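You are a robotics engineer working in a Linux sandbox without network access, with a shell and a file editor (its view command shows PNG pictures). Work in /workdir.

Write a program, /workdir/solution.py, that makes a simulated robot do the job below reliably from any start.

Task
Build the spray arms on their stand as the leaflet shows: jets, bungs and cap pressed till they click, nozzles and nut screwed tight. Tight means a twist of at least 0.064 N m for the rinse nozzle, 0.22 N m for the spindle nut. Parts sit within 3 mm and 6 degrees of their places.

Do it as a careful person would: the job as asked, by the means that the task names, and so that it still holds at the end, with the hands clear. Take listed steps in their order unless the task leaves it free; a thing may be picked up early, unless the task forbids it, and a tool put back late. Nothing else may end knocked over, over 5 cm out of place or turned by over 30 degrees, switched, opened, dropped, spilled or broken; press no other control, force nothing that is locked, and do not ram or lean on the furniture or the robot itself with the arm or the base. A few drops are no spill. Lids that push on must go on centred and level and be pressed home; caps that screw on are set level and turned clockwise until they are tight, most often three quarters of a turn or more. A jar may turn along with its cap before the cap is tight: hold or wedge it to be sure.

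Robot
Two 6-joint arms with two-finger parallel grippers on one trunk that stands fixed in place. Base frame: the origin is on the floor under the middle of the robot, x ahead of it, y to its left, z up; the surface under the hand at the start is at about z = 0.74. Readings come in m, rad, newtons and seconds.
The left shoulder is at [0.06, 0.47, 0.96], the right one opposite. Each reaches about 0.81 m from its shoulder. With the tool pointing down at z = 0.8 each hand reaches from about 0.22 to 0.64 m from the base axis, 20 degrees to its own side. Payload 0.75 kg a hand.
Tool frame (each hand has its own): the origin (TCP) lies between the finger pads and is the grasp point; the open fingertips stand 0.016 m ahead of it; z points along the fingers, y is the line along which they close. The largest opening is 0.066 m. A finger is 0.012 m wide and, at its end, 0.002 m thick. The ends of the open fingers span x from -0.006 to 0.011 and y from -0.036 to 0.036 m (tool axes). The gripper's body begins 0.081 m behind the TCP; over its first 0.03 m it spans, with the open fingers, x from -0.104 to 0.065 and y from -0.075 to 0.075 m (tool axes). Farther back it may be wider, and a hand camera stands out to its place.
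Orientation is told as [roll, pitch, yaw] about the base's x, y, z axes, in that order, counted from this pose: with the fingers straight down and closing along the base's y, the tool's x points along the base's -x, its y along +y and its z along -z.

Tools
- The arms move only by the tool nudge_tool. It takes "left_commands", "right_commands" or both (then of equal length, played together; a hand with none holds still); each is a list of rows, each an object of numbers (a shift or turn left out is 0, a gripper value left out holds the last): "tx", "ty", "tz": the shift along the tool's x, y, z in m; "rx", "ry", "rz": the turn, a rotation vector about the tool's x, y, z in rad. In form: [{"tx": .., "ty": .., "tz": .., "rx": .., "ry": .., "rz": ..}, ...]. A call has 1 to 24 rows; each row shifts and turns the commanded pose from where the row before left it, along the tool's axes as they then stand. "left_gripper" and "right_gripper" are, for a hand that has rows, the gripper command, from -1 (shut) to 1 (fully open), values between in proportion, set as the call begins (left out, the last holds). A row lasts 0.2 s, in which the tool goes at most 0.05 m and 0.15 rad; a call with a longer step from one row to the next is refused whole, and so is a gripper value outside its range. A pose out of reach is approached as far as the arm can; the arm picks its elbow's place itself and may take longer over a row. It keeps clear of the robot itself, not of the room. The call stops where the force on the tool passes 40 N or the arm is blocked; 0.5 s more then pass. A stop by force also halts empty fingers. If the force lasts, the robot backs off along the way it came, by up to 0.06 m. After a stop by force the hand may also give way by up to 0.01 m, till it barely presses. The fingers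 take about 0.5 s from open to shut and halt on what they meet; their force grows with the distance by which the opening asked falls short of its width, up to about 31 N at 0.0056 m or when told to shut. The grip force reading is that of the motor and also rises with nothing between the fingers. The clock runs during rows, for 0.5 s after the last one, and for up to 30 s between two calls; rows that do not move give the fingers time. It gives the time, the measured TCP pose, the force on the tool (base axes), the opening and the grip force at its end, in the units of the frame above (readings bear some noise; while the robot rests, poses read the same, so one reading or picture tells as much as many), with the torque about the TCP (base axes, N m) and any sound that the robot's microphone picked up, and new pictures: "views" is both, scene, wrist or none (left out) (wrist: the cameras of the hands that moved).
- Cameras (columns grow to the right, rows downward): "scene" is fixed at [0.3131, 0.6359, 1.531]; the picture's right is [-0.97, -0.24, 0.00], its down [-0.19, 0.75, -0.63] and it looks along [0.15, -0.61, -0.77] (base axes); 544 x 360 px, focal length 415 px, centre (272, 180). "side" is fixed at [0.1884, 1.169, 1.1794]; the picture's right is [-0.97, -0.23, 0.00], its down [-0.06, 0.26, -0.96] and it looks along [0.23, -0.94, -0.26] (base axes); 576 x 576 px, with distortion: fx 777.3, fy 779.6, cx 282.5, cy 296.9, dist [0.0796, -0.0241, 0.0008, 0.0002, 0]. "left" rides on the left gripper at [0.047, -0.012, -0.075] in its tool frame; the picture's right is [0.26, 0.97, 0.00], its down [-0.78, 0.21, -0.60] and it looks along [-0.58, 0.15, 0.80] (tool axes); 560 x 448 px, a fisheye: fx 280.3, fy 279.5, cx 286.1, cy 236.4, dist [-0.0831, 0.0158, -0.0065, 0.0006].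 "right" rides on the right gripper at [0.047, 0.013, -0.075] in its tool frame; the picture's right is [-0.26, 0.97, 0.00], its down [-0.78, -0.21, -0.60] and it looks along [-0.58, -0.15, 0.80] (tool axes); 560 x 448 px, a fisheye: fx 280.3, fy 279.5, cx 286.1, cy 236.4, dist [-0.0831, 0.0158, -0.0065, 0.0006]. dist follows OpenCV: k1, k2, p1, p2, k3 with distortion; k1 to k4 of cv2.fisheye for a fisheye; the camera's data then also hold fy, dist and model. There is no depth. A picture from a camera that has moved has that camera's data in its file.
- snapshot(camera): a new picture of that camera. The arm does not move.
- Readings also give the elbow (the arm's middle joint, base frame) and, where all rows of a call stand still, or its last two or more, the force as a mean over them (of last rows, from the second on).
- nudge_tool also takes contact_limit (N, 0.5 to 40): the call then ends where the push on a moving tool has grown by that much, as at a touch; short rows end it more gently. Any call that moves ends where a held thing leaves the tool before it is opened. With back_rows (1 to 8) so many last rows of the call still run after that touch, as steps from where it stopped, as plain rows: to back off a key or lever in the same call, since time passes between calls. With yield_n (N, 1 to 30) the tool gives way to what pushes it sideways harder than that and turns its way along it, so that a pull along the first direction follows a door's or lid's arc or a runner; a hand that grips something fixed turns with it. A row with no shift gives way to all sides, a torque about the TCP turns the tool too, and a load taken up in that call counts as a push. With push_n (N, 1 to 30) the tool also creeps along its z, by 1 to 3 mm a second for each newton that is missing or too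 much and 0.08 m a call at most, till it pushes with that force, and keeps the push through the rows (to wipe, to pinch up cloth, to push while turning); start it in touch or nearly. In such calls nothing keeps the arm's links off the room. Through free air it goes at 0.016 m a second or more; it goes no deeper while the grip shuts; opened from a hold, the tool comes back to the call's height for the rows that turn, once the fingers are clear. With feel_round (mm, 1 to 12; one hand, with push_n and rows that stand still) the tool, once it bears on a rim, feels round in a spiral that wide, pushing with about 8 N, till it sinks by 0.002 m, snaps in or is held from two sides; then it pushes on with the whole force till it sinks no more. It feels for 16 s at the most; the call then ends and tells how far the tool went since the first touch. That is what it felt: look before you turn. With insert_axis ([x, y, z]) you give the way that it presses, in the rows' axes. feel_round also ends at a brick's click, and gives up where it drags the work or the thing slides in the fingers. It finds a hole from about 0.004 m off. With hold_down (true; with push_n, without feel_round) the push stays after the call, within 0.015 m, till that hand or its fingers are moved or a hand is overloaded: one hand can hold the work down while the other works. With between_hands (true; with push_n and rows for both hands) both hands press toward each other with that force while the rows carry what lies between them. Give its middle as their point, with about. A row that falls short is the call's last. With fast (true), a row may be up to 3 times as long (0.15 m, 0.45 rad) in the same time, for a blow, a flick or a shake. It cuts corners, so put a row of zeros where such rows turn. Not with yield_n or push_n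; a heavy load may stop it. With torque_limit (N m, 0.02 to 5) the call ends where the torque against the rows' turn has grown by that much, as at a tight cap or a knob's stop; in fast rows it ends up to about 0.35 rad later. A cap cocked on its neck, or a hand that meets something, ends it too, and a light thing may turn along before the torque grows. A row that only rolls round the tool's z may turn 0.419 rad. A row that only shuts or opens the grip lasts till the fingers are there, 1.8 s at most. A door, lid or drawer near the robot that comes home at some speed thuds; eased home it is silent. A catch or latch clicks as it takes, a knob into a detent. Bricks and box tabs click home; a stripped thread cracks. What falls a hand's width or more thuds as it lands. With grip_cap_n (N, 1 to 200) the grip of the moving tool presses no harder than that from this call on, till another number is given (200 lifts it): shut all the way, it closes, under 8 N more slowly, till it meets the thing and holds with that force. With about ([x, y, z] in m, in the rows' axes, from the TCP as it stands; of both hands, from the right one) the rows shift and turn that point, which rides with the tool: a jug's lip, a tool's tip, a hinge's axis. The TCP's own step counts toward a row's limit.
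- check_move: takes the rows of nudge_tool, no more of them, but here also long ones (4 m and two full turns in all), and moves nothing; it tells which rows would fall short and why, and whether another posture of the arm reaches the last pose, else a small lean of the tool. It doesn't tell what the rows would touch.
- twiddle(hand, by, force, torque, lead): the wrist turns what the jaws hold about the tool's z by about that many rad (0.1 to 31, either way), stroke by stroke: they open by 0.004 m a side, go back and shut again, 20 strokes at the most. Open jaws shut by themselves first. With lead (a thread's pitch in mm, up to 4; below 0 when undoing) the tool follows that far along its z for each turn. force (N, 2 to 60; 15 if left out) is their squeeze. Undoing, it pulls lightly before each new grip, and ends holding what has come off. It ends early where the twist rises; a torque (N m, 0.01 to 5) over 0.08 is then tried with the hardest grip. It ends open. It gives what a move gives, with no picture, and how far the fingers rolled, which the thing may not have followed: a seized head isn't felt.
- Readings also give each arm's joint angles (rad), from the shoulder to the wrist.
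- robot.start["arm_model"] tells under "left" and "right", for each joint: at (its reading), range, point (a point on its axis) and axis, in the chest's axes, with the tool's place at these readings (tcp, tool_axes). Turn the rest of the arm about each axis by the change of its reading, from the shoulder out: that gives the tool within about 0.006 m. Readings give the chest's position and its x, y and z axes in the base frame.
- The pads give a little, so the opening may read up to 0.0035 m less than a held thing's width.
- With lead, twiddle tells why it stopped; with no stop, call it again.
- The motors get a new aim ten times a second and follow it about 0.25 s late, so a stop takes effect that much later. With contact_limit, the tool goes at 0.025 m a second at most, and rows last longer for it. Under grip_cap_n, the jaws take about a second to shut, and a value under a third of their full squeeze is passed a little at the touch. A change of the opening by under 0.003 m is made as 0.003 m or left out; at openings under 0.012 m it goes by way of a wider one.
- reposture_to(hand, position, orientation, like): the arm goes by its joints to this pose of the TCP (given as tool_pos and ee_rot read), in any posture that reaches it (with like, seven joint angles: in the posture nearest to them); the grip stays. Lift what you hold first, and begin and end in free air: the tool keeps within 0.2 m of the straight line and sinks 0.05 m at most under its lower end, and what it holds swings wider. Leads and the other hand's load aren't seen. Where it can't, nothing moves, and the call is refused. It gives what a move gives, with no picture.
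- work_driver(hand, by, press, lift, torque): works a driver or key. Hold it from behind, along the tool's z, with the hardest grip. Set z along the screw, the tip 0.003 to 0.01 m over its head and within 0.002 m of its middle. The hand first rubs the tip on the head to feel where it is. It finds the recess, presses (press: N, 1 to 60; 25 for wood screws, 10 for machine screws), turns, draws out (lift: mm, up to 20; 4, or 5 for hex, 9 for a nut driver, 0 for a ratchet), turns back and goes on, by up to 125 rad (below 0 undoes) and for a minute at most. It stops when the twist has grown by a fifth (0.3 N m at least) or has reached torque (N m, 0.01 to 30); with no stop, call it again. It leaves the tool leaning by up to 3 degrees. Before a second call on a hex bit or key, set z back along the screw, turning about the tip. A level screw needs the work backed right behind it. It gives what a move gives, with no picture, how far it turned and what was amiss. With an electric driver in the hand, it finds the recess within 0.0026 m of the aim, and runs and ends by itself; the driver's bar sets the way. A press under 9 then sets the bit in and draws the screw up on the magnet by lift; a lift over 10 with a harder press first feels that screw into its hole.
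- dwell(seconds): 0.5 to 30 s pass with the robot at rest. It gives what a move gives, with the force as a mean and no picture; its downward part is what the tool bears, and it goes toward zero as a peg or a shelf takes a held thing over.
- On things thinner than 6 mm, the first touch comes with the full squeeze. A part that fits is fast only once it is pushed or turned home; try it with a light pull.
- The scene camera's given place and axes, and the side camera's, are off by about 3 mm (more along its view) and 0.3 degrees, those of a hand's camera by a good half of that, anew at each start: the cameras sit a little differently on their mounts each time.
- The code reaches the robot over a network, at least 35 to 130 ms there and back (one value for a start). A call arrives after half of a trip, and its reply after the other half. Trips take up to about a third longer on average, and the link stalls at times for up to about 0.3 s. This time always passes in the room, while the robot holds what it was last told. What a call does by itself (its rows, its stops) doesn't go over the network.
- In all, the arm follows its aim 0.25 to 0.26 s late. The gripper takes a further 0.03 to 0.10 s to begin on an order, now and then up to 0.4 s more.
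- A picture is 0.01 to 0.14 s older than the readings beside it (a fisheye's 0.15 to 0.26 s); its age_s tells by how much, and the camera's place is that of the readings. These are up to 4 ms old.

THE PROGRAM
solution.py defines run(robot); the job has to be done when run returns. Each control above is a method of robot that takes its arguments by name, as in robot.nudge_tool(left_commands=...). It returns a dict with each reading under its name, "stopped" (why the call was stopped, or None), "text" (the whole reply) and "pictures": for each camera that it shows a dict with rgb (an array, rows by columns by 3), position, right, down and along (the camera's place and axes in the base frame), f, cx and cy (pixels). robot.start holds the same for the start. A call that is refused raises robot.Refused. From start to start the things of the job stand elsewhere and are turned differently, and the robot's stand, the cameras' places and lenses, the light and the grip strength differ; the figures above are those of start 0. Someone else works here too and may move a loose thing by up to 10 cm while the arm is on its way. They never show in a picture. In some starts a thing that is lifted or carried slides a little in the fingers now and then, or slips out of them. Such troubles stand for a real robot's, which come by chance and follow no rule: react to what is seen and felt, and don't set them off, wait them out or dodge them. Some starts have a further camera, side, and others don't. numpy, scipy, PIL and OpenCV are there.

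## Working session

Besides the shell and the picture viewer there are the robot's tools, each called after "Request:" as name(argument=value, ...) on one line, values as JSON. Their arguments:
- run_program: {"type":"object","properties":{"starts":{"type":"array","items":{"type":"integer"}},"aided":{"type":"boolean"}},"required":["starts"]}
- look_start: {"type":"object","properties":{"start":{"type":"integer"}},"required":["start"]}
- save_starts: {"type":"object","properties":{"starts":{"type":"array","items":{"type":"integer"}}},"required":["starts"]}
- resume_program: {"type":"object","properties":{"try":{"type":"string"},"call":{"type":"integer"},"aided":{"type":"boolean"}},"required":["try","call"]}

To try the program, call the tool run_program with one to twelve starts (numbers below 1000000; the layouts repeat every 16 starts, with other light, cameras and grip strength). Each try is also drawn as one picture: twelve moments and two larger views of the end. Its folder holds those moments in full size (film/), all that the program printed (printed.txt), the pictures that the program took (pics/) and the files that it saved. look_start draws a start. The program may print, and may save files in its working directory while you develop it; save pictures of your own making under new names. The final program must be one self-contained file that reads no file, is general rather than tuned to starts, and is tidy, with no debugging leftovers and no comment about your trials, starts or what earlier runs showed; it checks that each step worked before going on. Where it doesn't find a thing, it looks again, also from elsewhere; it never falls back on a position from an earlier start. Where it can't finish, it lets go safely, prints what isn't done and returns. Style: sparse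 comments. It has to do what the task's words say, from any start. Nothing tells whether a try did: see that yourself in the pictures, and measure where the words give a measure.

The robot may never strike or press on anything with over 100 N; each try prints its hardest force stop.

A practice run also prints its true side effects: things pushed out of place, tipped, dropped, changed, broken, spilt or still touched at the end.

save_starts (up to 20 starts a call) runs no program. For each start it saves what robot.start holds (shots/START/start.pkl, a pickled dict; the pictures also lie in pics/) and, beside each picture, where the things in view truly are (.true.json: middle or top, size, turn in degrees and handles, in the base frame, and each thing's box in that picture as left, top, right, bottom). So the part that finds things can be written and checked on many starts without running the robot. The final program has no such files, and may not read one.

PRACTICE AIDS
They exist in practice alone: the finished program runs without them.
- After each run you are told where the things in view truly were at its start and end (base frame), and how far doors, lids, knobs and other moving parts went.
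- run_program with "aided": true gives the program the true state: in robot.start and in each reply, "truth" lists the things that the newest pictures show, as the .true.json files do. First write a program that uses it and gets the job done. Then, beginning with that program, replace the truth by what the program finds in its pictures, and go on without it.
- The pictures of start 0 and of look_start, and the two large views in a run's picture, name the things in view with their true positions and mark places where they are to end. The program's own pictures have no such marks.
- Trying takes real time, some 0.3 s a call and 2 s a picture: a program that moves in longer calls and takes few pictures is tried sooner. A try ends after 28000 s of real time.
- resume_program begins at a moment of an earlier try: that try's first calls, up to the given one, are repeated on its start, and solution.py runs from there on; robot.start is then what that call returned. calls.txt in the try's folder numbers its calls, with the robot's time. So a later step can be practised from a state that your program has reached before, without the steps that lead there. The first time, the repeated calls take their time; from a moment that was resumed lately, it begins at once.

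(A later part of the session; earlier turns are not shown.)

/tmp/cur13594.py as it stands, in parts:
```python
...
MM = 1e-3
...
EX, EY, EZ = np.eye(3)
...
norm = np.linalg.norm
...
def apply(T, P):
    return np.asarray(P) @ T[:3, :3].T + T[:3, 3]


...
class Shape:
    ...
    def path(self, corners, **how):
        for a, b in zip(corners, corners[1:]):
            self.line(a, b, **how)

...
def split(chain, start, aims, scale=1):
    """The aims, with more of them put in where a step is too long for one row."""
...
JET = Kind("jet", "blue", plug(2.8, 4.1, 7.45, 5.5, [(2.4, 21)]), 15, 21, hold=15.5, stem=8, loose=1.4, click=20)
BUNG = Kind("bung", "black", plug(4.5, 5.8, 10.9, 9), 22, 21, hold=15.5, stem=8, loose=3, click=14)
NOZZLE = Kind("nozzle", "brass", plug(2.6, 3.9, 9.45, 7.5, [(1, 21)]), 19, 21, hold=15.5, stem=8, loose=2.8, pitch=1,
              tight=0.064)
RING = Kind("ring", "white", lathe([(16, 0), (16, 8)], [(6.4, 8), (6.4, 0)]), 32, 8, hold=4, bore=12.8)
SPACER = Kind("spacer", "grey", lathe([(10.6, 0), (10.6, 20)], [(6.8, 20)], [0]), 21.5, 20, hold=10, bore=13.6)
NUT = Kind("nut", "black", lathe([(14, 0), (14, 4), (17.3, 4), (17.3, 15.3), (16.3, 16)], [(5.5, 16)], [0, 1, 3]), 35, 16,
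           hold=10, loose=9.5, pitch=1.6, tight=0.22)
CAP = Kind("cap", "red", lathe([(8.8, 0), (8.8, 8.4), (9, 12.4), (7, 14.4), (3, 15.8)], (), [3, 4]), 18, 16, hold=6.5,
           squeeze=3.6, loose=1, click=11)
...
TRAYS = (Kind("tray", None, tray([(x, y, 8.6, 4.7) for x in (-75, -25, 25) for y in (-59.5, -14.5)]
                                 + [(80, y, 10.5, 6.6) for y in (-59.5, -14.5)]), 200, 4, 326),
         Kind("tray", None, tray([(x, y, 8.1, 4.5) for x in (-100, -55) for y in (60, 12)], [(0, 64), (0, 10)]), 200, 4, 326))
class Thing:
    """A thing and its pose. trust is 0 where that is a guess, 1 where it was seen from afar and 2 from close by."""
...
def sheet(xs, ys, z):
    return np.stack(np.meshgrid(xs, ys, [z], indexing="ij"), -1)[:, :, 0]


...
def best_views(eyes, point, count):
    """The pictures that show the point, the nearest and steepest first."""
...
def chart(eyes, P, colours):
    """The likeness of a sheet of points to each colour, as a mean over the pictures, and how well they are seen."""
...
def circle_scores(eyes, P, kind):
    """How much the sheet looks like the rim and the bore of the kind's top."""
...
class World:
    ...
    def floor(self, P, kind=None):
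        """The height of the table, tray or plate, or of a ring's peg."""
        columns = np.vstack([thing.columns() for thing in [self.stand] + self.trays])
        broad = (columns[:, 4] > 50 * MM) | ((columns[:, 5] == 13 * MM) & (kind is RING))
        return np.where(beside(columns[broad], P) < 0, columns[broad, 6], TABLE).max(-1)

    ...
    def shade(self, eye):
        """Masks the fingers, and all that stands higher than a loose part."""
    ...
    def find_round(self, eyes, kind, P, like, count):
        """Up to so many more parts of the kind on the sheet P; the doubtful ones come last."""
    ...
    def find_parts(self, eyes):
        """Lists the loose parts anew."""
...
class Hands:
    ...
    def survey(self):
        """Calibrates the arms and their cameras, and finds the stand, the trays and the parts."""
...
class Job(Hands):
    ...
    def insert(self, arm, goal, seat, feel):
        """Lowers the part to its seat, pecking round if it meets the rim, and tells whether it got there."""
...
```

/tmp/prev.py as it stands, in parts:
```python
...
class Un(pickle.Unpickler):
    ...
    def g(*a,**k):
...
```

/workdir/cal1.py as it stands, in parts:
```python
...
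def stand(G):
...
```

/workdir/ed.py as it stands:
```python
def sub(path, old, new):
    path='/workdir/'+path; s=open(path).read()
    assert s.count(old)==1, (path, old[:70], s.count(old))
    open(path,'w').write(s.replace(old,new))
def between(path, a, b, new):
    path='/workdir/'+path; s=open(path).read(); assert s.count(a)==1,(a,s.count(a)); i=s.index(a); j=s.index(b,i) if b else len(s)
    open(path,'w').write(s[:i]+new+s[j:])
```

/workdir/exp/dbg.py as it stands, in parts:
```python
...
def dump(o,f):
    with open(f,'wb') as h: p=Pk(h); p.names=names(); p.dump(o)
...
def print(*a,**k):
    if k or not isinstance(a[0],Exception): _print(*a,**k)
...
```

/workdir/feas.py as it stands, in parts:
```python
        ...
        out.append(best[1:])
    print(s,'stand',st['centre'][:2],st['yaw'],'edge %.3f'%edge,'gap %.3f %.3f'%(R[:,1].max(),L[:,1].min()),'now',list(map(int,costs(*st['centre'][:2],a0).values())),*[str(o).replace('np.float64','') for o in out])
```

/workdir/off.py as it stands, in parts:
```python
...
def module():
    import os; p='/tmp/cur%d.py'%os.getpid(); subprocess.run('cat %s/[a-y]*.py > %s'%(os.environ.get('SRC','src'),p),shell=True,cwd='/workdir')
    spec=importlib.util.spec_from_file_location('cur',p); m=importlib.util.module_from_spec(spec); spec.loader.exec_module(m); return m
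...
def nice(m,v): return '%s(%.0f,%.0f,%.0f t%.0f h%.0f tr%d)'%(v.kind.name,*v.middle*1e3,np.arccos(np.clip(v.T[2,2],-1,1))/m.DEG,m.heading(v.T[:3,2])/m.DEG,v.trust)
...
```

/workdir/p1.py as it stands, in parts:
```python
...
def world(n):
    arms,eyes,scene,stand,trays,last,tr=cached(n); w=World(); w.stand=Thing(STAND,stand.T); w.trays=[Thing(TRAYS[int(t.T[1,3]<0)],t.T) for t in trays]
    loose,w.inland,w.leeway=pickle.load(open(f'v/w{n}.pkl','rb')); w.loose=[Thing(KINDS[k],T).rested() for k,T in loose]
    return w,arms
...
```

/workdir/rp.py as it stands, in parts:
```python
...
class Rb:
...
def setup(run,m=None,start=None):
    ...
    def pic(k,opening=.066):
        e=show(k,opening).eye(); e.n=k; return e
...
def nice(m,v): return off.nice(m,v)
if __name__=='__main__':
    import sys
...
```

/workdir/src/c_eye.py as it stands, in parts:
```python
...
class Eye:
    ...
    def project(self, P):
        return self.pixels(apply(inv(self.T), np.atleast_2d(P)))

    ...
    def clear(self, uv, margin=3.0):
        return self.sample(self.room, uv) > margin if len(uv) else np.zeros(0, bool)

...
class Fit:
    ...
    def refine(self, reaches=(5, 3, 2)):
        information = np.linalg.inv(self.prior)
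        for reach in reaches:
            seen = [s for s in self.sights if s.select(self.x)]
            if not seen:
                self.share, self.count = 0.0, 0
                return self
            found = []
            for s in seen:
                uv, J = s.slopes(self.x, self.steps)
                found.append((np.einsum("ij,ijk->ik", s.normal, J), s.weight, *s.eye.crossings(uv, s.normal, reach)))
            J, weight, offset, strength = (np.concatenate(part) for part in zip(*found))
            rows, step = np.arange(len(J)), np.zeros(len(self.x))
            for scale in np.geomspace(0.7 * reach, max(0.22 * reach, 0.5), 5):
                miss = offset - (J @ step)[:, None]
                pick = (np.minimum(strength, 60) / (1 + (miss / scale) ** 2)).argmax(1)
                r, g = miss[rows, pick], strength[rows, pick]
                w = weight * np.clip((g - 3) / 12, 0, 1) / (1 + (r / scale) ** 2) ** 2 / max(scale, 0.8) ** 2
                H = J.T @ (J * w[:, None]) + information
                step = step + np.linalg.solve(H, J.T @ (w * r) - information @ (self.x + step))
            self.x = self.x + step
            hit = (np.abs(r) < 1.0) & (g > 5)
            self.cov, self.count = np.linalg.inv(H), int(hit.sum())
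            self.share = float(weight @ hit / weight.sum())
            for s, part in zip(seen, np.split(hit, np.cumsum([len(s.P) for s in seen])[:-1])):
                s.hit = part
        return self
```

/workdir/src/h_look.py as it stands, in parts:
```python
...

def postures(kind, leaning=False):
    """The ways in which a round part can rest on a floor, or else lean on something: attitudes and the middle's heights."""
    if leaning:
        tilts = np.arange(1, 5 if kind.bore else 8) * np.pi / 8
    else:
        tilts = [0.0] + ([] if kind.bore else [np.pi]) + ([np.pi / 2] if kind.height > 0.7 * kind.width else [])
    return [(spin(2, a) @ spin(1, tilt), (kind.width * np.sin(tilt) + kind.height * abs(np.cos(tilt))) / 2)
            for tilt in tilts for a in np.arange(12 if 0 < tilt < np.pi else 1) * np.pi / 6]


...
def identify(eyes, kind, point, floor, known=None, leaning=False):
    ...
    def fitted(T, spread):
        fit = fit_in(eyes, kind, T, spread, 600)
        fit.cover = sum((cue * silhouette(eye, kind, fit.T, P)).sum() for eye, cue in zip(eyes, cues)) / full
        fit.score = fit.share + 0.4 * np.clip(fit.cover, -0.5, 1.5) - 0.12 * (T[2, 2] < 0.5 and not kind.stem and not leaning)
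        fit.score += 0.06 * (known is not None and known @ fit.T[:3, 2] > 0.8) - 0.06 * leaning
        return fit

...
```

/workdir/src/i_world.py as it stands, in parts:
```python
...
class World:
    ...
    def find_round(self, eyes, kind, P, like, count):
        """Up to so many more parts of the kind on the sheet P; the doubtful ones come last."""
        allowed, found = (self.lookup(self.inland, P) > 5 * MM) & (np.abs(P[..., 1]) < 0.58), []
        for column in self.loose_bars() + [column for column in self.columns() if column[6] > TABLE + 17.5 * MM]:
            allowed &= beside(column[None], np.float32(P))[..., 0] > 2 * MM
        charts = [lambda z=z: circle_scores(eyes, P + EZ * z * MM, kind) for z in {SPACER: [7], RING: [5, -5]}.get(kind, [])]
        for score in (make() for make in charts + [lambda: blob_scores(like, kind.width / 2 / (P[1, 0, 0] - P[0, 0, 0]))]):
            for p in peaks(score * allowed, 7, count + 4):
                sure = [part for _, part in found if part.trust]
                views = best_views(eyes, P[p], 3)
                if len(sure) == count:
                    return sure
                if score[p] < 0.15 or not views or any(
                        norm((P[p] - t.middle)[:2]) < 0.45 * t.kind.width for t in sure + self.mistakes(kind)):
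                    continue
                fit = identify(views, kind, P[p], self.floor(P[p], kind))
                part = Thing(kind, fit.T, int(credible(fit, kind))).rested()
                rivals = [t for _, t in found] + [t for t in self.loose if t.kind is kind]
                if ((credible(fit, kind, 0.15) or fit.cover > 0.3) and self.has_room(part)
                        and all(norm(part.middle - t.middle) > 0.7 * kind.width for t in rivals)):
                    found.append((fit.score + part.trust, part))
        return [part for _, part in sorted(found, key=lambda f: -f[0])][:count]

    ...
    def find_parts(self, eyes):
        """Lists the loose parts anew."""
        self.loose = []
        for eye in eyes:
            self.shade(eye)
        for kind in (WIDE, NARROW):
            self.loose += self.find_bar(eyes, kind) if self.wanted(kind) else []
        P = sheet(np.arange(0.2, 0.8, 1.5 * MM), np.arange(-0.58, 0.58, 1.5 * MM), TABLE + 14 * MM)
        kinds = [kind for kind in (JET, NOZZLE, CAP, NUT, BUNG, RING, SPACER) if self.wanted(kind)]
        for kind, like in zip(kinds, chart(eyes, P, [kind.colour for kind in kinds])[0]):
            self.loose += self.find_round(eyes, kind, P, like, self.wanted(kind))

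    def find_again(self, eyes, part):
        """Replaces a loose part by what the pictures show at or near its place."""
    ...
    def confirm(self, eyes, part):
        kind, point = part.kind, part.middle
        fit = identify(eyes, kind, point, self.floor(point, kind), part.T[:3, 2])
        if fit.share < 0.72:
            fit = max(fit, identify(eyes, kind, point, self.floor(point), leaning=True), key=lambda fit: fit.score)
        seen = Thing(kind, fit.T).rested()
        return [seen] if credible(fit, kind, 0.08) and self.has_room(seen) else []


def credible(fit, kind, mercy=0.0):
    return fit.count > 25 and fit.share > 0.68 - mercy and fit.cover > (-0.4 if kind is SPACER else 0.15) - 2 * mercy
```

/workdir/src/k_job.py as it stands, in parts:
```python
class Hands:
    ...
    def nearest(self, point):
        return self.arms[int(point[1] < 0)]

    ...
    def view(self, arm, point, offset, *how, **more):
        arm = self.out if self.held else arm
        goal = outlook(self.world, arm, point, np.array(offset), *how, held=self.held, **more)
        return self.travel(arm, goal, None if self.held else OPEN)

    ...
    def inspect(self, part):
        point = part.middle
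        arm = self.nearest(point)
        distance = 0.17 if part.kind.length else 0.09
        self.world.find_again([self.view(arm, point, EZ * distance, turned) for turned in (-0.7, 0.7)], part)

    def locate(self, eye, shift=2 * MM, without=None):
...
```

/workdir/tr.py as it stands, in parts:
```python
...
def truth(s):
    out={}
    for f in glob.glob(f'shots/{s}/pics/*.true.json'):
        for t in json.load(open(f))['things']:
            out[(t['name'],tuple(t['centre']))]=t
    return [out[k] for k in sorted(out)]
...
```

```bash
cd /workdir && mkdir -p cache && cat > ca.py <<'EOF'
"""cache the calibrated survey of runs; load gives a job with its eyes, before find_parts"""
import sys,pickle,json,glob,numpy as np,cv2
from rp import *
def make(run,m):
    job,m=setup(run,m); job.world.find_parts=lambda eyes:None; job.survey(); w=job.world
    pickle.dump(dict(eyes=[(e.n,e.T,e.opening) for e in job.eyes],arms=[(a.offsets,a.trim,a.mount,a.gain) for a in job.arms],stand=w.stand.T,
      trays=[(m.TRAYS.index(t.kind),t.T) for t in w.trays],inland=w.inland,leeway=w.leeway),open(f'cache/{run}.pkl','wb'))
def load(run,m=None):
    job,m=setup(run,m); d=pickle.load(open(f'/workdir/cache/{run}.pkl','rb')); w=job.world
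    for a,v in zip(job.arms,d['arms']): a.offsets,a.trim,a.mount,a.gain=v
    w.stand=m.Thing(m.STAND,d['stand']); w.trays=[m.Thing(m.TRAYS[k],T) for k,T in d['trays']]; w.inland,w.leeway=d['inland'],d['leeway']
    job.eyes=[]
    for n,T,o in d['eyes']:
        e=job.pic(n,o); e.T=T; job.eyes.append(e)
    return job,m
def truth(n):
    seen={}
    for k in glob.glob('/workdir/shots/*'):
        if int(k.split('/')[-1])%16==n%16:
            for f in glob.glob(k+'/pics/*.true.json'):
                for t in json.load(open(f))['things']: seen[(t['name'],tuple(round(v*1e3) for v in t['centre']))]=1
    return sorted(seen)
RUNS=[d.split('/')[-1] for r in('037','036','035') for d in sorted(glob.glob(f'/workdir/runs/{r}_*'))]
if __name__=='__main__':
    m=off.module()
    for run in RUNS[int(sys.argv[1])::2]:
        try: make(run,m)
        except Exception as e: print(run,repr(e))
EOF
time (python3 ca.py 0 & python3 ca.py 1; wait); ls cache | wc -l
```

```text
36
real	4m40.421s
user	8m32.881s
sys	0m15.727s
```

```bash
cd /workdir && python3 - <<'EOF'
import sys; sys.path.insert(0,'/workdir')
from ed import *
sub('src/c_eye.py','''            self.share = float(weight @ hit / weight.sum())
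''','''            self.share = float(weight @ hit / weight.sum())
            self.bolds = [float(weight @ (hit & (g > t)) / weight.sum()) for t in (10, 15, 20, 30)]
''')
EOF
cat > cs.py <<'EOF'
import sys; from ca import *
m=off.module(); out=[]; idf=m.identify
for run in RUNS[int(sys.argv[1])::2]:
    job,m=load(run,m); w=job.world; n=int(run.split('start')[1]); rec=[]
    def identify(eyes,kind,point,floor,*a,**k):
        f=idf(eyes,kind,point,floor,*a,**k); rec.append((kind.name,np.round(point*1e3),np.round(m.Thing(kind,f.T).middle*1e3),f.T[2,2],f.share,f.cover,f.count,getattr(f,'bolds',[0]*4),f.score)); return f
    m.identify=identify; w.find_parts(job.eyes); got=[(t.kind.name,np.round(t.middle*1e3),t.trust) for t in w.loose]
    w.loose=[t for t in w.loose if t.kind is not m.SPACER]; k=len(rec)
    P=m.sheet(np.arange(0.2,0.8,.0015),np.arange(-.58,.58,.0015),m.TABLE+.014); w.find_round(job.eyes,m.SPACER,P,m.chart(job.eyes,P,['grey'])[0][0],3)
    tr=[np.array(p)/1e3 for nm,p in truth(n) if 'spacer' in nm][:1]; k2=len(rec)
    for p in tr: identify(m.best_views(job.eyes,p,3),m.SPACER,p,w.floor(p,m.SPACER))
    out.append((run,rec,k,k2,got)); pickle.dump(out,open(f'/tmp/cs{sys.argv[1]}.pkl','wb'))
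EOF
time (timeout 560 python3 cs.py 0 & timeout 560 python3 cs.py 1; wait)
cat > cs2.py <<'EOF'
from ca import *
D=pickle.load(open('/tmp/cs0.pkl','rb'))+pickle.load(open('/tmp/cs1.pkl','rb'))
for run,rec,k,k2,got in sorted(D,key=lambda d:d[0]):
    n=int(run.split('start')[1]); tr=[np.array(p) for nm,p in truth(n) if 'spacer' in nm]
    f=lambda r:'(%d,%d z%.1f s%.2f c%.2f b%s)'%(r[2][0],r[2][1],r[3],r[4],r[5],'/'.join('%.0f'%(100*b) for b in r[7]))
    ok=lambda r:tr and np.linalg.norm((r[2]-tr[0])[:2])<14
    c=rec[k:k2]; t=[i for i,r in enumerate(c) if ok(r)]
    print(run,'TRUE',t[:1],f(c[t[0]]) if t else 'at truth '+(f(rec[k2]) if tr else '?'),'| false',' '.join(f(r) for r in sorted([r for r in c if not ok(r) and r[4]>.55],key=lambda r:-r[4])[:2]))
EOF
python3 cs2.py
```

```text
035_start41 TRUE [0] (510,-176 z1.0 s0.72 c-0.20 b68/59/56/48) | false (682,196 z-0.1 s0.72 c0.84 b67/58/41/13) (537,183 z0.0 s0.64 c0.27 b55/49/40/28)
035_start43 TRUE [0] (483,-271 z1.0 s0.91 c0.16 b87/83/76/73) | false (523,177 z1.0 s0.80 c-0.53 b72/63/56/47) (208,-574 z1.0 s0.63 c0.08 b59/58/56/48)
035_start44 TRUE [0] (539,-184 z1.0 s0.89 c0.04 b84/74/61/35) | false (479,-327 z-0.2 s0.63 c0.84 b62/61/61/58) (687,141 z1.0 s0.62 c0.75 b58/53/42/26)
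035_start47 TRUE [] at truth (600,-323 z1.0 s0.90 c0.36 b87/85/79/58) | false (705,-93 z-0.1 s0.92 c0.23 b92/92/91/86) (633,92 z1.0 s0.65 c0.25 b64/58/55/43)
035_start49 TRUE [0] (419,-249 z1.0 s0.85 c0.14 b82/75/70/58) | false (761,-93 z-0.1 s0.72 c0.84 b71/71/70/69) (795,303 z-0.1 s0.72 c0.93 b68/57/48/28)
035_start50 TRUE [0] (505,-220 z1.0 s0.87 c-0.02 b78/73/67/56) | false (710,231 z0.0 s0.64 c0.98 b61/55/46/27) (523,213 z1.0 s0.57 c-0.53 b53/47/43/36)
035_start51 TRUE [0] (506,-268 z1.0 s0.86 c0.15 b84/79/72/68) | false (706,-327 z-0.1 s0.65 c0.28 b64/62/61/55) (218,-572 z1.0 s0.60 c0.65 b51/41/39/34)
035_start52 TRUE [0] (503,-314 z1.0 s0.94 c0.20 b94/90/86/81) | false (703,145 z0.0 s0.68 c0.91 b63/57/44/26) (394,-331 z-0.1 s0.59 c-0.38 b54/41/34/24)
035_start54 TRUE [0] (549,-218 z1.0 s0.80 c0.15 b78/76/72/59) | false (741,207 z-0.2 s0.80 c0.80 b75/70/65/43) (565,216 z1.0 s0.65 c-0.52 b52/48/44/37)
035_start56 TRUE [0] (489,-102 z1.0 s0.90 c0.01 b87/77/71/61) | false (627,385 z-0.0 s0.62 c0.97 b62/61/55/51) (711,293 z1.0 s0.58 c0.57 b48/42/37/25)
035_start58 TRUE [0] (565,-159 z1.0 s0.89 c0.03 b80/65/55/47) | false (777,193 z1.0 s0.64 c0.74 b59/47/38/20) (481,-246 z0.0 s0.55 c-0.33 b49/42/37/32)
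036_start62 TRUE [0] (500,-266 z1.0 s0.89 c0.18 b87/85/81/72) | false (314,586 z-0.0 s0.70 c0.66 b56/35/21/19) (520,175 z1.0 s0.67 c-0.44 b59/49/42/30)
036_start63 TRUE [0] (601,-324 z1.0 s0.94 c0.27 b90/87/82/71) | false (633,93 z1.0 s0.70 c0.22 b69/65/61/46) (633,95 z-0.1 s0.66 c0.10 b63/60/56/45)
036_start64 TRUE [0] (363,-333 z1.0 s0.80 c-0.03 b75/66/55/48) | false (504,241 z-0.1 s0.63 c0.27 b57/51/41/23) (517,179 z1.0 s0.61 c-0.53 b49/42/37/27)
036_start67 TRUE [0] (504,-269 z1.0 s0.87 c0.10 b86/80/77/70) | false (219,258 z-0.1 s0.71 c0.65 b69/66/27/27) (705,-327 z-0.1 s0.69 c0.30 b68/65/65/58)
036_start69 TRUE [0] (322,-193 z1.0 s0.81 c-0.15 b76/74/73/58) | false (574,-14 z-0.3 s0.70 c0.09 b70/68/60/30) (214,-540 z1.0 s0.68 c0.05 b58/53/46/28)
036_start70 TRUE [0] (549,-217 z1.0 s0.93 c0.12 b88/85/84/72) | false (740,208 z-0.2 s0.83 c0.78 b75/74/70/54) (565,269 z1.0 s0.57 c-0.52 b50/47/44/37)
036_start73 TRUE [0] (509,-175 z1.0 s0.85 c0.05 b79/65/60/44) | false (539,184 z-0.2 s0.66 c0.25 b58/54/48/29) (676,194 z1.0 s0.64 c0.60 b51/47/40/28)
036_start75 TRUE [0] (482,-271 z1.0 s0.91 c0.21 b89/84/80/73) | false (208,-591 z-0.0 s0.69 c0.88 b66/60/55/40) (323,585 z-0.1 s0.68 c0.65 b47/39/37/35)
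036_start76 TRUE [0] (538,-183 z1.0 s0.90 c-0.03 b81/62/53/37) | false (687,143 z1.0 s0.69 c0.71 b63/58/51/35) (306,582 z-0.1 s0.67 c0.86 b36/32/32/31)
036_start79 TRUE [0] (599,-323 z1.0 s0.79 c0.33 b76/69/64/58) | false (703,-101 z-0.1 s0.82 c0.33 b79/79/78/63) (630,95 z-0.1 s0.72 c0.19 b62/53/47/35)
036_start86 TRUE [0] (548,-219 z1.0 s0.94 c0.14 b91/87/83/77) | false (740,210 z-0.0 s0.78 c0.86 b74/72/69/51) (565,216 z1.0 s0.64 c-0.52 b56/51/47/41)
036_start92 TRUE [0] (539,-183 z1.0 s0.87 c-0.02 b83/74/63/43) | false (687,143 z1.0 s0.59 c0.75 b52/44/33/10) (559,212 z1.0 s0.56 c-0.53 b52/48/44/31)
037_start100 TRUE [0] (503,-315 z1.0 s0.76 c0.32 b75/73/68/59) | false (344,-483 z-0.0 s0.63 c-0.32 b60/29/17/10) (670,-207 z-0.2 s0.57 c0.84 b56/55/49/41)
037_start101 TRUE [0] (321,-194 z1.0 s0.84 c-0.13 b80/77/75/69) | false (494,95 z-0.0 s0.79 c0.26 b79/79/78/76) (213,-544 z1.0 s0.70 c0.07 b62/54/50/32)
037_start102 TRUE [0] (549,-218 z1.0 s0.79 c0.13 b76/74/68/50) | false (741,211 z-0.1 s0.70 c0.86 b60/52/43/23) (565,215 z1.0 s0.59 c-0.53 b48/43/39/32)
037_start103 TRUE [0] (498,-219 z1.0 s0.74 c0.11 b68/52/40/27) | false (516,163 z1.0 s0.70 c-0.53 b61/54/47/39) (210,-576 z1.0 s0.65 c-0.05 b59/52/46/36)
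037_start104 TRUE [0] (489,-104 z1.0 s0.92 c-0.00 b86/75/69/54) | false (714,290 z1.0 s0.63 c0.64 b51/42/38/20)
037_start105 TRUE [0] (509,-175 z1.0 s0.75 c-0.06 b69/59/53/40) | false (537,184 z0.0 s0.56 c0.26 b50/46/40/22) (594,325 z0.0 s0.56 c0.95 b56/54/53/52)
037_start106 TRUE [0] (565,-159 z1.0 s0.82 c0.05 b75/65/55/46) | false (777,192 z1.0 s0.63 c0.76 b54/40/28/10) (597,256 z-0.0 s0.60 c-0.41 b54/50/44/31)
037_start107 TRUE [0] (483,-271 z1.0 s0.82 c0.20 b78/73/69/65) | false (523,179 z1.0 s0.76 c-0.52 b64/57/49/38) (208,-590 z0.0 s0.63 c0.92 b62/53/49/23)
037_start108 TRUE [0] (540,-182 z1.0 s0.81 c0.01 b69/56/39/29) | false (320,586 z-0.0 s0.60 c1.16 b29/29/27/27) (687,145 z1.0 s0.58 c0.74 b52/44/34/15)
037_start109 TRUE [0] (328,-332 z1.0 s0.62 c-0.23 b54/46/36/25) | false (699,176 z-0.2 s0.73 c0.76 b66/60/49/16) (215,-573 z1.0 s0.58 c0.59 b49/37/31/17)
037_start110 TRUE [0] (501,-265 z1.0 s0.77 c0.27 b76/73/66/61) | false (520,176 z1.0 s0.69 c-0.44 b62/50/45/38) (507,236 z-0.1 s0.56 c0.26 b51/46/35/23)
037_start111 TRUE [0] (600,-323 z1.0 s0.68 c0.31 b67/63/58/48) | false (705,-93 z-0.0 s0.85 c0.56 b84/83/83/75) (632,93 z1.0 s0.67 c0.22 b65/60/57/48)
real	9m20.046s
user	17m57.858s
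sys	0m6.762s
```

```bash
cd /workdir && cat > cs3.py <<'EOF'
import sys; from ca import *
D=sorted(pickle.load(open('/tmp/cs0.pkl','rb'))+pickle.load(open('/tmp/cs1.pkl','rb')),key=lambda d:d[0]); m=off.module()
for run,rec,k,k2,got in D[int(sys.argv[1])::2]:
    job,m=load(run,m); w=job.world; n=int(run.split('start')[1]); tr=[np.array(p) for nm,p in truth(n) if 'spacer' in nm]
    w.loose=[]
    for e in job.eyes: w.shade(e)
    def cs(r):
        p=r[2]/1e3; st=np.arange(-16,17)*.0015; P=m.sheet(p[0]+st,p[1]+st,p[2]+.01); v=m.best_views(job.eyes,p,3)
        return '%.2f/%.2f'%tuple(m.circle_scores(e,P,m.SPACER)[15:18,15:18].max() for e in(job.eyes,v))
    ok=lambda r:tr and np.linalg.norm((r[2]-tr[0])[:2])<14
    c=rec[k:]; t=[r for r in c if ok(r)][:1]
    print(run,'TRUE',[(round(r[4],2),cs(r)) for r in t],'| false',[(int(r[2][0]),int(r[2][1]),round(r[4],2),cs(r)) for r in sorted([r for r in c if not ok(r) and r[4]>.53 and r[3]>.5],key=lambda r:-r[4])[:3]],'GOT',[(g[1][:2].astype(int).tolist(),g[2]) for g in got if g[0]=='spacer'])
    if n==47: print(got)
EOF
time (python3 cs3.py 0 > /tmp/a.txt & python3 cs3.py 1 >/tmp/b.txt; wait); cat /tmp/a.txt /tmp/b.txt | sed 's/np.float64//g;s/array//g'
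```

```text
035_start41 TRUE [(0.72, '0.57/0.61')] | false [] GOT [([510, -176], 1)]
035_start44 TRUE [(0.89, '0.60/0.61')] | false [(687, 141, 0.62, '0.18/0.21'), (559, 168, 0.57, '0.25/0.31')] GOT [([539, -184], 1)]
035_start49 TRUE [(0.85, '0.74/0.75')] | false [(717, -184, 0.56, '0.24/0.25'), (716, -184, 0.55, '0.25/0.25')] GOT [([419, -249], 1)]
035_start51 TRUE [(0.86, '0.72/0.75')] | false [(218, -572, 0.6, '0.24/0.24'), (219, -572, 0.56, '0.22/0.22')] GOT [([506, -268], 1)]
035_start54 TRUE [(0.8, '0.67/0.76')] | false [(565, 216, 0.65, '0.22/0.28')] GOT [([549, -218], 1)]
035_start58 TRUE [(0.89, '0.62/0.63')] | false [(777, 193, 0.64, '0.10/0.12'), (615, 266, 0.55, '0.23/0.32')] GOT [([565, -159], 1)]
036_start63 TRUE [(0.94, '0.66/0.77')] | false [(633, 93, 0.7, '0.38/0.39'), (791, 173, 0.63, '0.10/0.10')] GOT [([601, -324], 1)]
036_start67 TRUE [(0.87, '0.74/0.79')] | false [] GOT [([504, -269], 1)]
036_start70 TRUE [(0.93, '0.69/0.77')] | false [(565, 269, 0.57, '0.24/0.31')] GOT [([549, -217], 1)]
036_start75 TRUE [(0.91, '0.70/0.75')] | false [(523, 178, 0.65, '0.28/0.43')] GOT [([482, -271], 1)]
036_start79 TRUE [(0.79, '0.62/0.75')] | false [] GOT [([599, -323], 1)]
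036_start92 TRUE [(0.87, '0.60/0.63')] | false [(687, 143, 0.59, '0.13/0.12'), (559, 212, 0.56, '0.22/0.29')] GOT [([539, -183], 1)]
037_start101 TRUE [(0.84, '0.68/0.69')] | false [(213, -544, 0.7, '0.24/0.24')] GOT [([321, -194], 1)]
037_start103 TRUE [(0.74, '0.51/0.54')] | false [(516, 163, 0.7, '0.37/0.49'), (210, -576, 0.65, '0.21/0.21'), (208, -573, 0.6, '0.22/0.22')] GOT [([498, -219], 1)]
037_start105 TRUE [(0.75, '0.59/0.62')] | false [(478, 381, 0.54, '0.20/0.21')] GOT [([509, -175], 1)]
037_start107 TRUE [(0.82, '0.70/0.75')] | false [(523, 179, 0.76, '0.34/0.49')] GOT [([483, -271], 1)]
037_start109 TRUE [(0.62, '0.50/0.50')] | false [(215, -573, 0.58, '0.20/0.20'), (215, -576, 0.58, '0.17/0.17')] GOT [([699, 176], 1)]
037_start111 TRUE [(0.68, '0.67/0.75')] | false [(632, 93, 0.67, '0.38/0.39'), (728, -323, 0.55, '0.23/0.25')] GOT [([600, -323], 0)]
035_start43 TRUE [(0.91, '0.70/0.76')] | false [(523, 177, 0.8, '0.36/0.50'), (208, -574, 0.63, '0.23/0.23'), (711, 267, 0.6, '0.11/0.13')] GOT [([483, -271], 1)]
035_start47 TRUE [(0.9, '0.66/0.75')] | false [(633, 92, 0.65, '0.38/0.39'), (617, 300, 0.55, '0.33/0.33')] GOT [([617, 300], 0)]
[('wide arm', ([547., 219., 750.]), 1), ('narrow arm', ([ 539., -443.,  749.]), 1), ('jet', ([563., 183., 750.]), 1), ('jet', ([622., 175., 750.]), 1), ('jet', ([479., 103., 754.]), 1), ('jet', ([528., 106., 756.]), 1), ('jet', ([578., 109., 755.]), 1), ('jet', ([526., 301., 744.]), 1), ('nozzle', ([ 429., -408.,  753.]), 1), ('nozzle', ([ 421., -340.,  753.]), 1), ('nozzle', ([ 538., -256.,  749.]), 1), ('nozzle', ([ 589., -276.,  749.]), 1), ('cap', ([ 599., -378.,  750.]), 1), ('nut', ([ 734., -319.,  746.]), 1), ('bung', ([632.,  92., 754.]), 1), ('bung', ([ 602., -324.,  756.]), 1), ('ring', ([ 540., -323.,  753.]), 1),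 ('ring', ([ 539., -377.,  754.]), 1), ('spacer', ([617., 300., 747.]), 0)]
035_start50 TRUE [(0.87, '0.70/0.76')] | false [(523, 213, 0.57, '0.29/0.34')] GOT [([505, -220], 1)]
035_start52 TRUE [(0.94, '0.72/0.83')] | false [] GOT [([503, -314], 1)]
035_start56 TRUE [(0.9, '0.62/0.68')] | false [(711, 293, 0.58, '0.10/0.08')] GOT [([489, -102], 1)]
036_start62 TRUE [(0.89, '0.70/0.75')] | false [(520, 175, 0.67, '0.34/0.44'), (214, -572, 0.66, '0.24/0.24'), (413, -193, 0.57, '0.39/0.43')] GOT [([500, -266], 1)]
036_start64 TRUE [(0.8, '0.65/0.68')] | false [(517, 179, 0.61, '0.28/0.42')] GOT [([363, -333], 1)]
036_start69 TRUE [(0.81, '0.67/0.69')] | false [(214, -540, 0.68, '0.23/0.23')] GOT [([322, -193], 1)]
036_start73 TRUE [(0.85, '0.60/0.66')] | false [(676, 194, 0.64, '0.16/0.18')] GOT [([509, -175], 1)]
036_start76 TRUE [(0.9, '0.60/0.58')] | false [(687, 143, 0.69, '0.17/0.20'), (559, 213, 0.62, '0.24/0.31'), (558, 169, 0.59, '0.25/0.33')] GOT [([538, -183], 1)]
036_start86 TRUE [(0.94, '0.70/0.79')] | false [(565, 216, 0.64, '0.22/0.29'), (566, 268, 0.57, '0.28/0.35')] GOT [([548, -219], 1)]
037_start100 TRUE [(0.76, '0.68/0.82')] | false [] GOT [([503, -315], 1)]
037_start102 TRUE [(0.79, '0.65/0.76')] | false [(565, 215, 0.59, '0.22/0.27')] GOT [([549, -218], 1)]
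037_start104 TRUE [(0.92, '0.57/0.66')] | false [(714, 290, 0.63, '0.09/0.09')] GOT [([489, -104], 1)]
037_start106 TRUE [(0.82, '0.62/0.61')] | false [(777, 192, 0.63, '0.09/0.10')] GOT [([565, -159], 1)]
037_start108 TRUE [(0.81, '0.59/0.61')] | false [(687, 145, 0.58, '0.15/0.18'), (560, 214, 0.57, '0.21/0.28')] GOT [([540, -182], 1)]
037_start110 TRUE [(0.77, '0.71/0.76')] | false [(520, 176, 0.69, '0.40/0.50')] GOT [([501, -265], 1)]
real	0m18.859s
user	0m29.144s
sys	0m6.293s
```

```bash
cd /workdir && cat > /tmp/e2.py <<'EOF'
import sys; sys.path.insert(0,'/workdir')
from ed import *
sub('src/c_eye.py','''            self.bolds = [float(weight @ (hit & (g > t)) / weight.sum()) for t in (10, 15, 20, 30)]
''','')
sub('src/h_look.py','''def postures(kind, leaning=False):
''','''def roundness(eyes, kind, T):
    """The circle score at the top of a standing part."""
    (x, y, z), steps = apply(T, EZ * kind.height), np.arange(-16, 17) * 1.5 * MM
    return circle_scores(eyes, sheet(x + steps, y + steps, z), kind)[15:18, 15:18].max()


def postures(kind, leaning=False):
''')
sub('src/h_look.py','''        fit.score = fit.share + 0.4 *''','''        if kind is SPACER:
            # it mirrors what is round it, so its rims tell more than its colour
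            fit.cover = min(fit.cover + 0.45, roundness(eyes, kind, fit.T) - 0.3 if fit.T[2, 2] > 0.95 else 0)
        fit.score = fit.share + 0.4 *''')
sub('src/i_world.py','''def credible(fit, kind, mercy=0.0):
    return fit.count > 25 and fit.share > 0.68 - mercy and fit.cover > (-0.4 if kind is SPACER else 0.15) - 2 * mercy''',
'''def credible(fit, mercy=0.0):
    return fit.count > 25 and fit.share > 0.68 - mercy and fit.cover > 0.15 - 2 * mercy''')
sub('src/i_world.py','int(credible(fit, kind))','int(credible(fit))')
sub('src/i_world.py','credible(fit, kind, 0.15)','credible(fit, 0.15)')
sub('src/i_world.py','credible(fit, kind, 0.08)','credible(fit, 0.08)')
sub('src/i_world.py','(JET, NOZZLE, CAP, NUT, BUNG, RING, SPACER)','(JET, NOZZLE, CAP, NUT, RING, SPACER, BUNG)')
sub('src/k_job.py','''        point = part.middle
        arm = self.nearest(point)
        distance = 0.17 if part.kind.length else 0.09
        self.world.find_again([self.view(arm, point, EZ * distance, turned) for turned in (-0.7, 0.7)], part)
''','''        """Looks at a doubtful part from close by. One that can't be looked at is struck off the list."""
        world, point, distance = self.world, part.middle, 0.17 if part.kind.length else 0.09
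        try:
            eyes = [self.view(self.nearest(point), point, EZ * distance, turned) for turned in (-0.7, 0.7)]
        except Trouble:
            world.loose.remove(part)
            world.phantoms.append(part)
            raise
        world.find_again(eyes, part)
''')
EOF
python3 /tmp/e2.py; grep -n "credible" src/*
cat > cs4.py <<'EOF'
import sys; from ca import *
m=off.module(); NAME={'jet':'wash jet','bung':'end bung','ring':'bearing ring','spacer':'spacer sleeve'}
for run in RUNS[int(sys.argv[1])::2]:
    job,m=load(run,m); w=job.world; n=int(run.split('start')[1]); tr=truth(n); w.find_parts(job.eyes); bad=[]
    for t in w.loose:
        if t.kind.name in NAME:
            L=[np.array(p) for nm,p in tr if nm==NAME[t.kind.name]]
            if not L or min(np.linalg.norm((p-t.middle*1e3)[:2]) for p in L)>15: bad.append('FALSE '+nice(m,t))
            elif not t.trust: bad.append('doubt '+nice(m,t))
        elif not t.trust: bad.append('doubt? '+nice(m,t))
    sp=[t for t in w.loose if t.kind is m.SPACER]; close=''
    p=[np.array(p)/1e3 for nm,p in tr if 'spacer' in nm][0]
    ks=[k for k in job.order if k>40 and (lambda c:np.linalg.norm((c-p)[:2])<.085 and c[2]<.91)(np.array(json.load(open(glob.glob(f'runs/{run}/pics/{k:03d}_[lr]*[t].json')[0]))['position']))]
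    best=[]
    for k in ks[:4]:
        e=job.pic(k,.04)
        if not e.clear(e.project(p),25)[0]: continue
        f=m.identify([e],m.SPACER,sp[0].middle if sp else p,w.floor(p,m.SPACER)); best.append((round(f.share,2),round(float(f.cover),2),round(f.T[2,2],1),k))
    print(run,len(w.loose),bad,'close',sorted(best)[-1:],flush=True)
EOF
time (timeout 570 python3 cs4.py 0 > /tmp/a.txt 2>&1 & timeout 570 python3 cs4.py 1 >/tmp/b.txt 2>&1; wait); cat /tmp/a.txt /tmp/b.txt | sed 's/np.float64//g;s/array//g'
```

```text
src/i_world.py:215:                part = Thing(kind, fit.T, int(credible(fit))).rested()
src/i_world.py:217:                if ((credible(fit, 0.15) or fit.cover > 0.3) and self.has_room(part)
src/i_world.py:264:        return [seen] if credible(fit, 0.08) and self.has_room(seen) else []
src/i_world.py:267:def credible(fit, mercy=0.0):
037_start100 19 ['doubt? nozzle(358,-497,747 t90 h-89 tr0)'] close [(0.71, 0.35, (1.0), 319)]
037_start102 18 [] close [(0.88, 0.55, (1.0), 363)]
037_start104 19 ['doubt jet(535,444,751 t180 h52 tr0)'] close [(0.86, 0.41, (1.0), 349)]
037_start106 19 [] close [(0.34, -0.08, (1.0), 501)]
037_start108 19 ['doubt bung(576,252,755 t180 h-111 tr0)'] close [(0.8, 0.45, (1.0), 335)]
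037_start110 19 [] close [(0.69, 0.37, (1.0), 272)]
036_start62 19 [] close [(0.79, 0.4, (1.0), 302)]
036_start64 19 [] close [(0.82, 0.51, (1.0), 282)]
036_start69 19 [] close [(0.92, 0.48, (1.0), 312)]
036_start73 19 ['FALSE jet(475,282,752 t90 h-136 tr1)', 'FALSE jet(480,384,747 t90 h-76 tr1)', 'FALSE jet(476,210,756 t0 h-104 tr1)', 'FALSE jet(426,210,756 t0 h84 tr1)', 'doubt? nozzle(389,-310,751 t90 h-81 tr0)', 'FALSE bung(538,182,754 t0 h-158 tr1)', 'FALSE bung(532,254,756 t0 h-163 tr1)'] close [(0.4, -0.05, (0.1), 326)]
036_start76 19 [] close [(0.86, 0.46, (1.0), 352)]
036_start86 19 [] close [(0.92, 0.52, (1.0), 339)]
035_start41 19 ['FALSE jet(475,281,751 t90 h-136 tr1)', 'FALSE jet(481,384,747 t90 h-77 tr1)', 'FALSE jet(477,209,755 t0 h124 tr1)', 'FALSE jet(427,255,755 t0 h162 tr1)', 'FALSE jet(427,209,756 t0 h107 tr1)', 'FALSE bung(539,181,753 t0 h-169 tr1)', 'FALSE bung(533,254,756 t0 h-135 tr1)'] close [(0.87, 0.39, (1.0), 326)]
035_start44 19 [] close [(0.85, 0.43, (1.0), 375)]
035_start49 19 [] close [(0.6, 0.39, (1.0), 302)]
035_start51 19 [] close [(0.76, 0.43, (1.0), 286)]
035_start54 19 [] close [(0.9, 0.55, (1.0), 505)]
035_start58 19 [] close [(0.92, 0.39, (1.0), 339)]
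037_start101 19 [] close [(0.89, 0.39, (1.0), 297)]
037_start103 19 ['FALSE spacer(630,87,748 t0 h159 tr1)', 'FALSE bung(318,584,751 t90 h-109 tr0)'] close [(0.34, -0.26, (1.0), 300)]
037_start105 19 ['FALSE jet(475,282,752 t90 h-136 tr1)', 'FALSE jet(481,384,747 t90 h-77 tr1)', 'FALSE jet(427,256,755 t0 h-149 tr1)', 'FALSE jet(426,209,756 t0 h103 tr1)', 'FALSE jet(477,210,756 t0 h-157 tr1)', 'FALSE bung(538,182,754 t0 h-149 tr1)', 'FALSE bung(533,254,756 t0 h-151 tr1)'] close [(0.89, 0.3, (1.0), 291)]
037_start107 19 [] close [(0.84, 0.52, (1.0), 334)]
037_start109 19 ['FALSE spacer(521,214,754 t0 h112 tr0)', 'FALSE bung(586,590,748 t90 h-139 tr0)'] close [(0.0, 0.0, (0.0), 349)]
037_start111 19 ['doubt spacer(600,-323,751 t0 h150 tr0)'] close []
036_start63 19 [] close [(0.9, 0.52, (1.0), 382)]
036_start67 19 [] close [(0.81, 0.39, (1.0), 270)]
036_start70 18 [] close [(0.89, 0.5, (1.0), 359)]
036_start75 19 [] close [(0.83, 0.45, (1.0), 424)]
036_start79 19 [] close [(0.71, 0.52, (1.0), 406)]
036_start92 19 ['doubt jet(509,172,755 t0 h-115 tr0)', 'doubt bung(577,250,755 t90 h-174 tr0)', 'doubt bung(566,117,750 t0 h-165 tr0)'] close [(0.86, 0.37, (1.0), 349)]
035_start43 19 [] close [(0.81, 0.37, (1.0), 349)]
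035_start47 19 ['FALSE bung(626,7,760 t90 h174 tr0)'] close [(0.82, 0.53, (1.0), 413)]
035_start50 19 [] close [(0.8, 0.51, (1.0), 299)]
035_start52 19 [] close [(0.82, 0.39, (1.0), 312)]
035_start56 19 [] close [(0.92, 0.43, (1.0), 321)]
035_start61 19 [] close [(0.86, 0.49, (1.0), 303)]
real	5m55.286s
user	11m8.169s
sys	0m8.520s
```

```bash
cd /workdir && cat > cs5.py <<'EOF'
import sys; from ca import *
D={d[0]:d for d in pickle.load(open('/tmp/cs0.pkl','rb'))+pickle.load(open('/tmp/cs1.pkl','rb'))}; m=off.module()
for run in RUNS[int(sys.argv[1])::2]:
    job,m=load(run,m); w=job.world; n=int(run.split('start')[1]); tr=truth(n); w.loose=[]
    for e in job.eyes: w.shade(e)
    done=[]
    for nm,p in tr:
        if nm not in('end bung','spacer sleeve') or any(np.linalg.norm(np.subtract(p,q))<8 for q in done): continue
        done.append(p); p=np.array(p)/1e3
        got=[g[1]/1e3 for g in D[run][4] if np.linalg.norm(g[1][:2]/1e3-p[:2])<.012]; p=got[0] if got else p
        v=m.best_views(job.eyes,p,3); b,s=(m.identify(v,k,p,w.floor(p,k)) for k in(m.BUNG,m.SPACER))
        print(nm[:6],run,np.round(p*1e3).astype(int)[:2],'asB z%.0f s%.2f c%.2f sc%.2f'%(b.T[2,2],b.share,b.cover,b.score),'| asS z%.0f s%.2f c%.2f sc%.2f r%.2f'%(s.T[2,2],s.share,s.cover,s.score,m.roundness(v,m.SPACER,s.T)),flush=True)
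EOF
time (timeout 570 python3 cs5.py 0 > /tmp/a.txt 2>&1 & timeout 570 python3 cs5.py 1 >/tmp/b.txt 2>&1; wait); cat /tmp/a.txt /tmp/b.txt | grep "^spacer" | sort -k7 -r | head -14;  echo; cat /tmp/a.txt /tmp/b.txt | grep "^end" | awk '{print $NF, $0}' | sort -r | head -22
```

```text
spacer 035_start44 [ 539 -184] asB z1 s0.73 c0.01 sc0.73 | asS z1 s0.90 c0.32 sc1.03 r0.62
spacer 036_start76 [ 538 -183] asB z1 s0.73 c-0.07 sc0.70 | asS z1 s0.89 c0.28 sc1.00 r0.58
spacer 036_start92 [ 539 -183] asB z1 s0.73 c-0.06 sc0.71 | asS z1 s0.87 c0.33 sc1.01 r0.63
spacer 036_start86 [ 548 -219] asB z1 s0.70 c0.31 sc0.82 | asS z1 s0.94 c0.49 sc1.13 r0.79
spacer 035_start58 [ 565 -159] asB z1 s0.70 c0.10 sc0.74 | asS z1 s0.89 c0.34 sc1.02 r0.64
spacer 035_start56 [ 489 -102] asB z1 s0.69 c-0.21 sc0.60 | asS z1 s0.91 c0.39 sc1.07 r0.69
spacer 037_start106 [ 565 -159] asB z1 s0.66 c0.17 sc0.73 | asS z1 s0.82 c0.34 sc0.96 r0.64
spacer 035_start50 [ 505 -220] asB z1 s0.66 c-0.02 sc0.65 | asS z1 s0.87 c0.43 sc1.04 r0.75
spacer 036_start69 [ 322 -193] asB z1 s0.65 c-0.15 sc0.59 | asS z1 s0.80 c0.30 sc0.92 r0.69
spacer 036_start62 [ 500 -266] asB z1 s0.64 c0.03 sc0.65 | asS z1 s0.89 c0.47 sc1.08 r0.77
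spacer 037_start105 [ 509 -175] asB z1 s0.64 c-0.12 sc0.59 | asS z1 s0.75 c0.31 sc0.87 r0.61
spacer 037_start103 [ 498 -219] asB z1 s0.63 c0.17 sc0.70 | asS z1 s0.74 c0.25 sc0.84 r0.55
spacer 035_start51 [ 506 -268] asB z1 s0.61 c0.02 sc0.62 | asS z1 s0.86 c0.48 sc1.05 r0.78
spacer 037_start110 [ 501 -265] asB z1 s0.58 c0.15 sc0.64 | asS z1 s0.77 c0.47 sc0.96 r0.77

r0.51 end bu 037_start106 [654 129] asB z1 s0.92 c0.42 sc1.08 | asS z1 s0.77 c0.21 sc0.85 r0.51
r0.51 end bu 035_start58 [654 130] asB z1 s0.94 c0.39 sc1.10 | asS z1 s0.74 c0.21 sc0.83 r0.51
r0.50 end bu 037_start106 [518 389] asB z1 s0.89 c0.47 sc1.08 | asS z1 s0.62 c0.20 sc0.70 r0.50
r0.49 end bu 035_start58 [517 388] asB z1 s0.91 c0.42 sc1.08 | asS z1 s0.68 c0.19 sc0.76 r0.49
r0.49 end bu 035_start51 [594  92] asB z1 s0.89 c0.42 sc1.06 | asS z1 s0.73 c0.19 sc0.80 r0.49
r0.49 end bu 035_start50 [631 126] asB z1 s0.89 c0.49 sc1.09 | asS z1 s0.70 c0.19 sc0.77 r0.49
r0.48 end bu 036_start67 [592  90] asB z1 s0.89 c0.32 sc1.02 | asS z1 s0.71 c0.18 sc0.78 r0.48
r0.48 end bu 035_start52 [521 137] asB z1 s0.90 c0.51 sc1.10 | asS z1 s0.77 c0.18 sc0.84 r0.48
r0.47 end bu 037_start103 [630  87] asB z1 s0.89 c0.35 sc1.03 | asS z1 s0.72 c0.17 sc0.78 r0.47
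r0.47 end bu 036_start86 [582 162] asB z1 s0.87 c0.36 sc1.01 | asS z1 s0.65 c0.17 sc0.72 r0.47
r0.47 end bu 036_start64 [520 114] asB z1 s0.85 c0.60 sc1.09 | asS z1 s0.67 c0.17 sc0.74 r0.47
r0.46 end bu 037_start109 [521  96] asB z1 s0.84 c0.54 sc1.05 | asS z1 s0.61 c0.16 sc0.68 r0.46
r0.46 end bu 037_start102 [582 162] asB z1 s0.88 c0.49 sc1.07 | asS z1 s0.67 c0.16 sc0.74 r0.46
r0.46 end bu 036_start70 [581 164] asB z1 s0.87 c0.51 sc1.07 | asS z1 s0.66 c0.16 sc0.73 r0.46
r0.46 end bu 035_start54 [582 163] asB z1 s0.87 c0.50 sc1.07 | asS z1 s0.69 c0.16 sc0.75 r0.46
r0.45 end bu 035_start44 [566 117] asB z1 s0.86 c0.60 sc1.10 | asS z1 s0.67 c0.15 sc0.73 r0.45
r0.44 end bu 037_start108 [567 119] asB z1 s0.83 c0.64 sc1.09 | asS z1 s0.65 c0.14 sc0.71 r0.44
r0.44 end bu 037_start104 [572 309] asB z1 s0.93 c0.64 sc1.18 | asS z1 s0.75 c0.14 sc0.81 r0.44
r0.44 end bu 037_start104 [572 264] asB z1 s0.90 c0.62 sc1.15 | asS z1 s0.74 c0.14 sc0.80 r0.44
r0.44 end bu 035_start56 [571 311] asB z1 s0.93 c0.60 sc1.17 | asS z1 s0.75 c0.14 sc0.81 r0.44
r0.44 end bu 035_start50 [528 263] asB z1 s0.86 c0.62 sc1.11 | asS z1 s0.73 c0.14 sc0.78 r0.44
r0.43 end bu 037_start110 [517 151] asB z1 s0.83 c0.64 sc1.09 | asS z1 s0.64 c0.13 sc0.69 r0.43
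real	1m37.355s
user	2m54.468s
sys	0m9.864s
```

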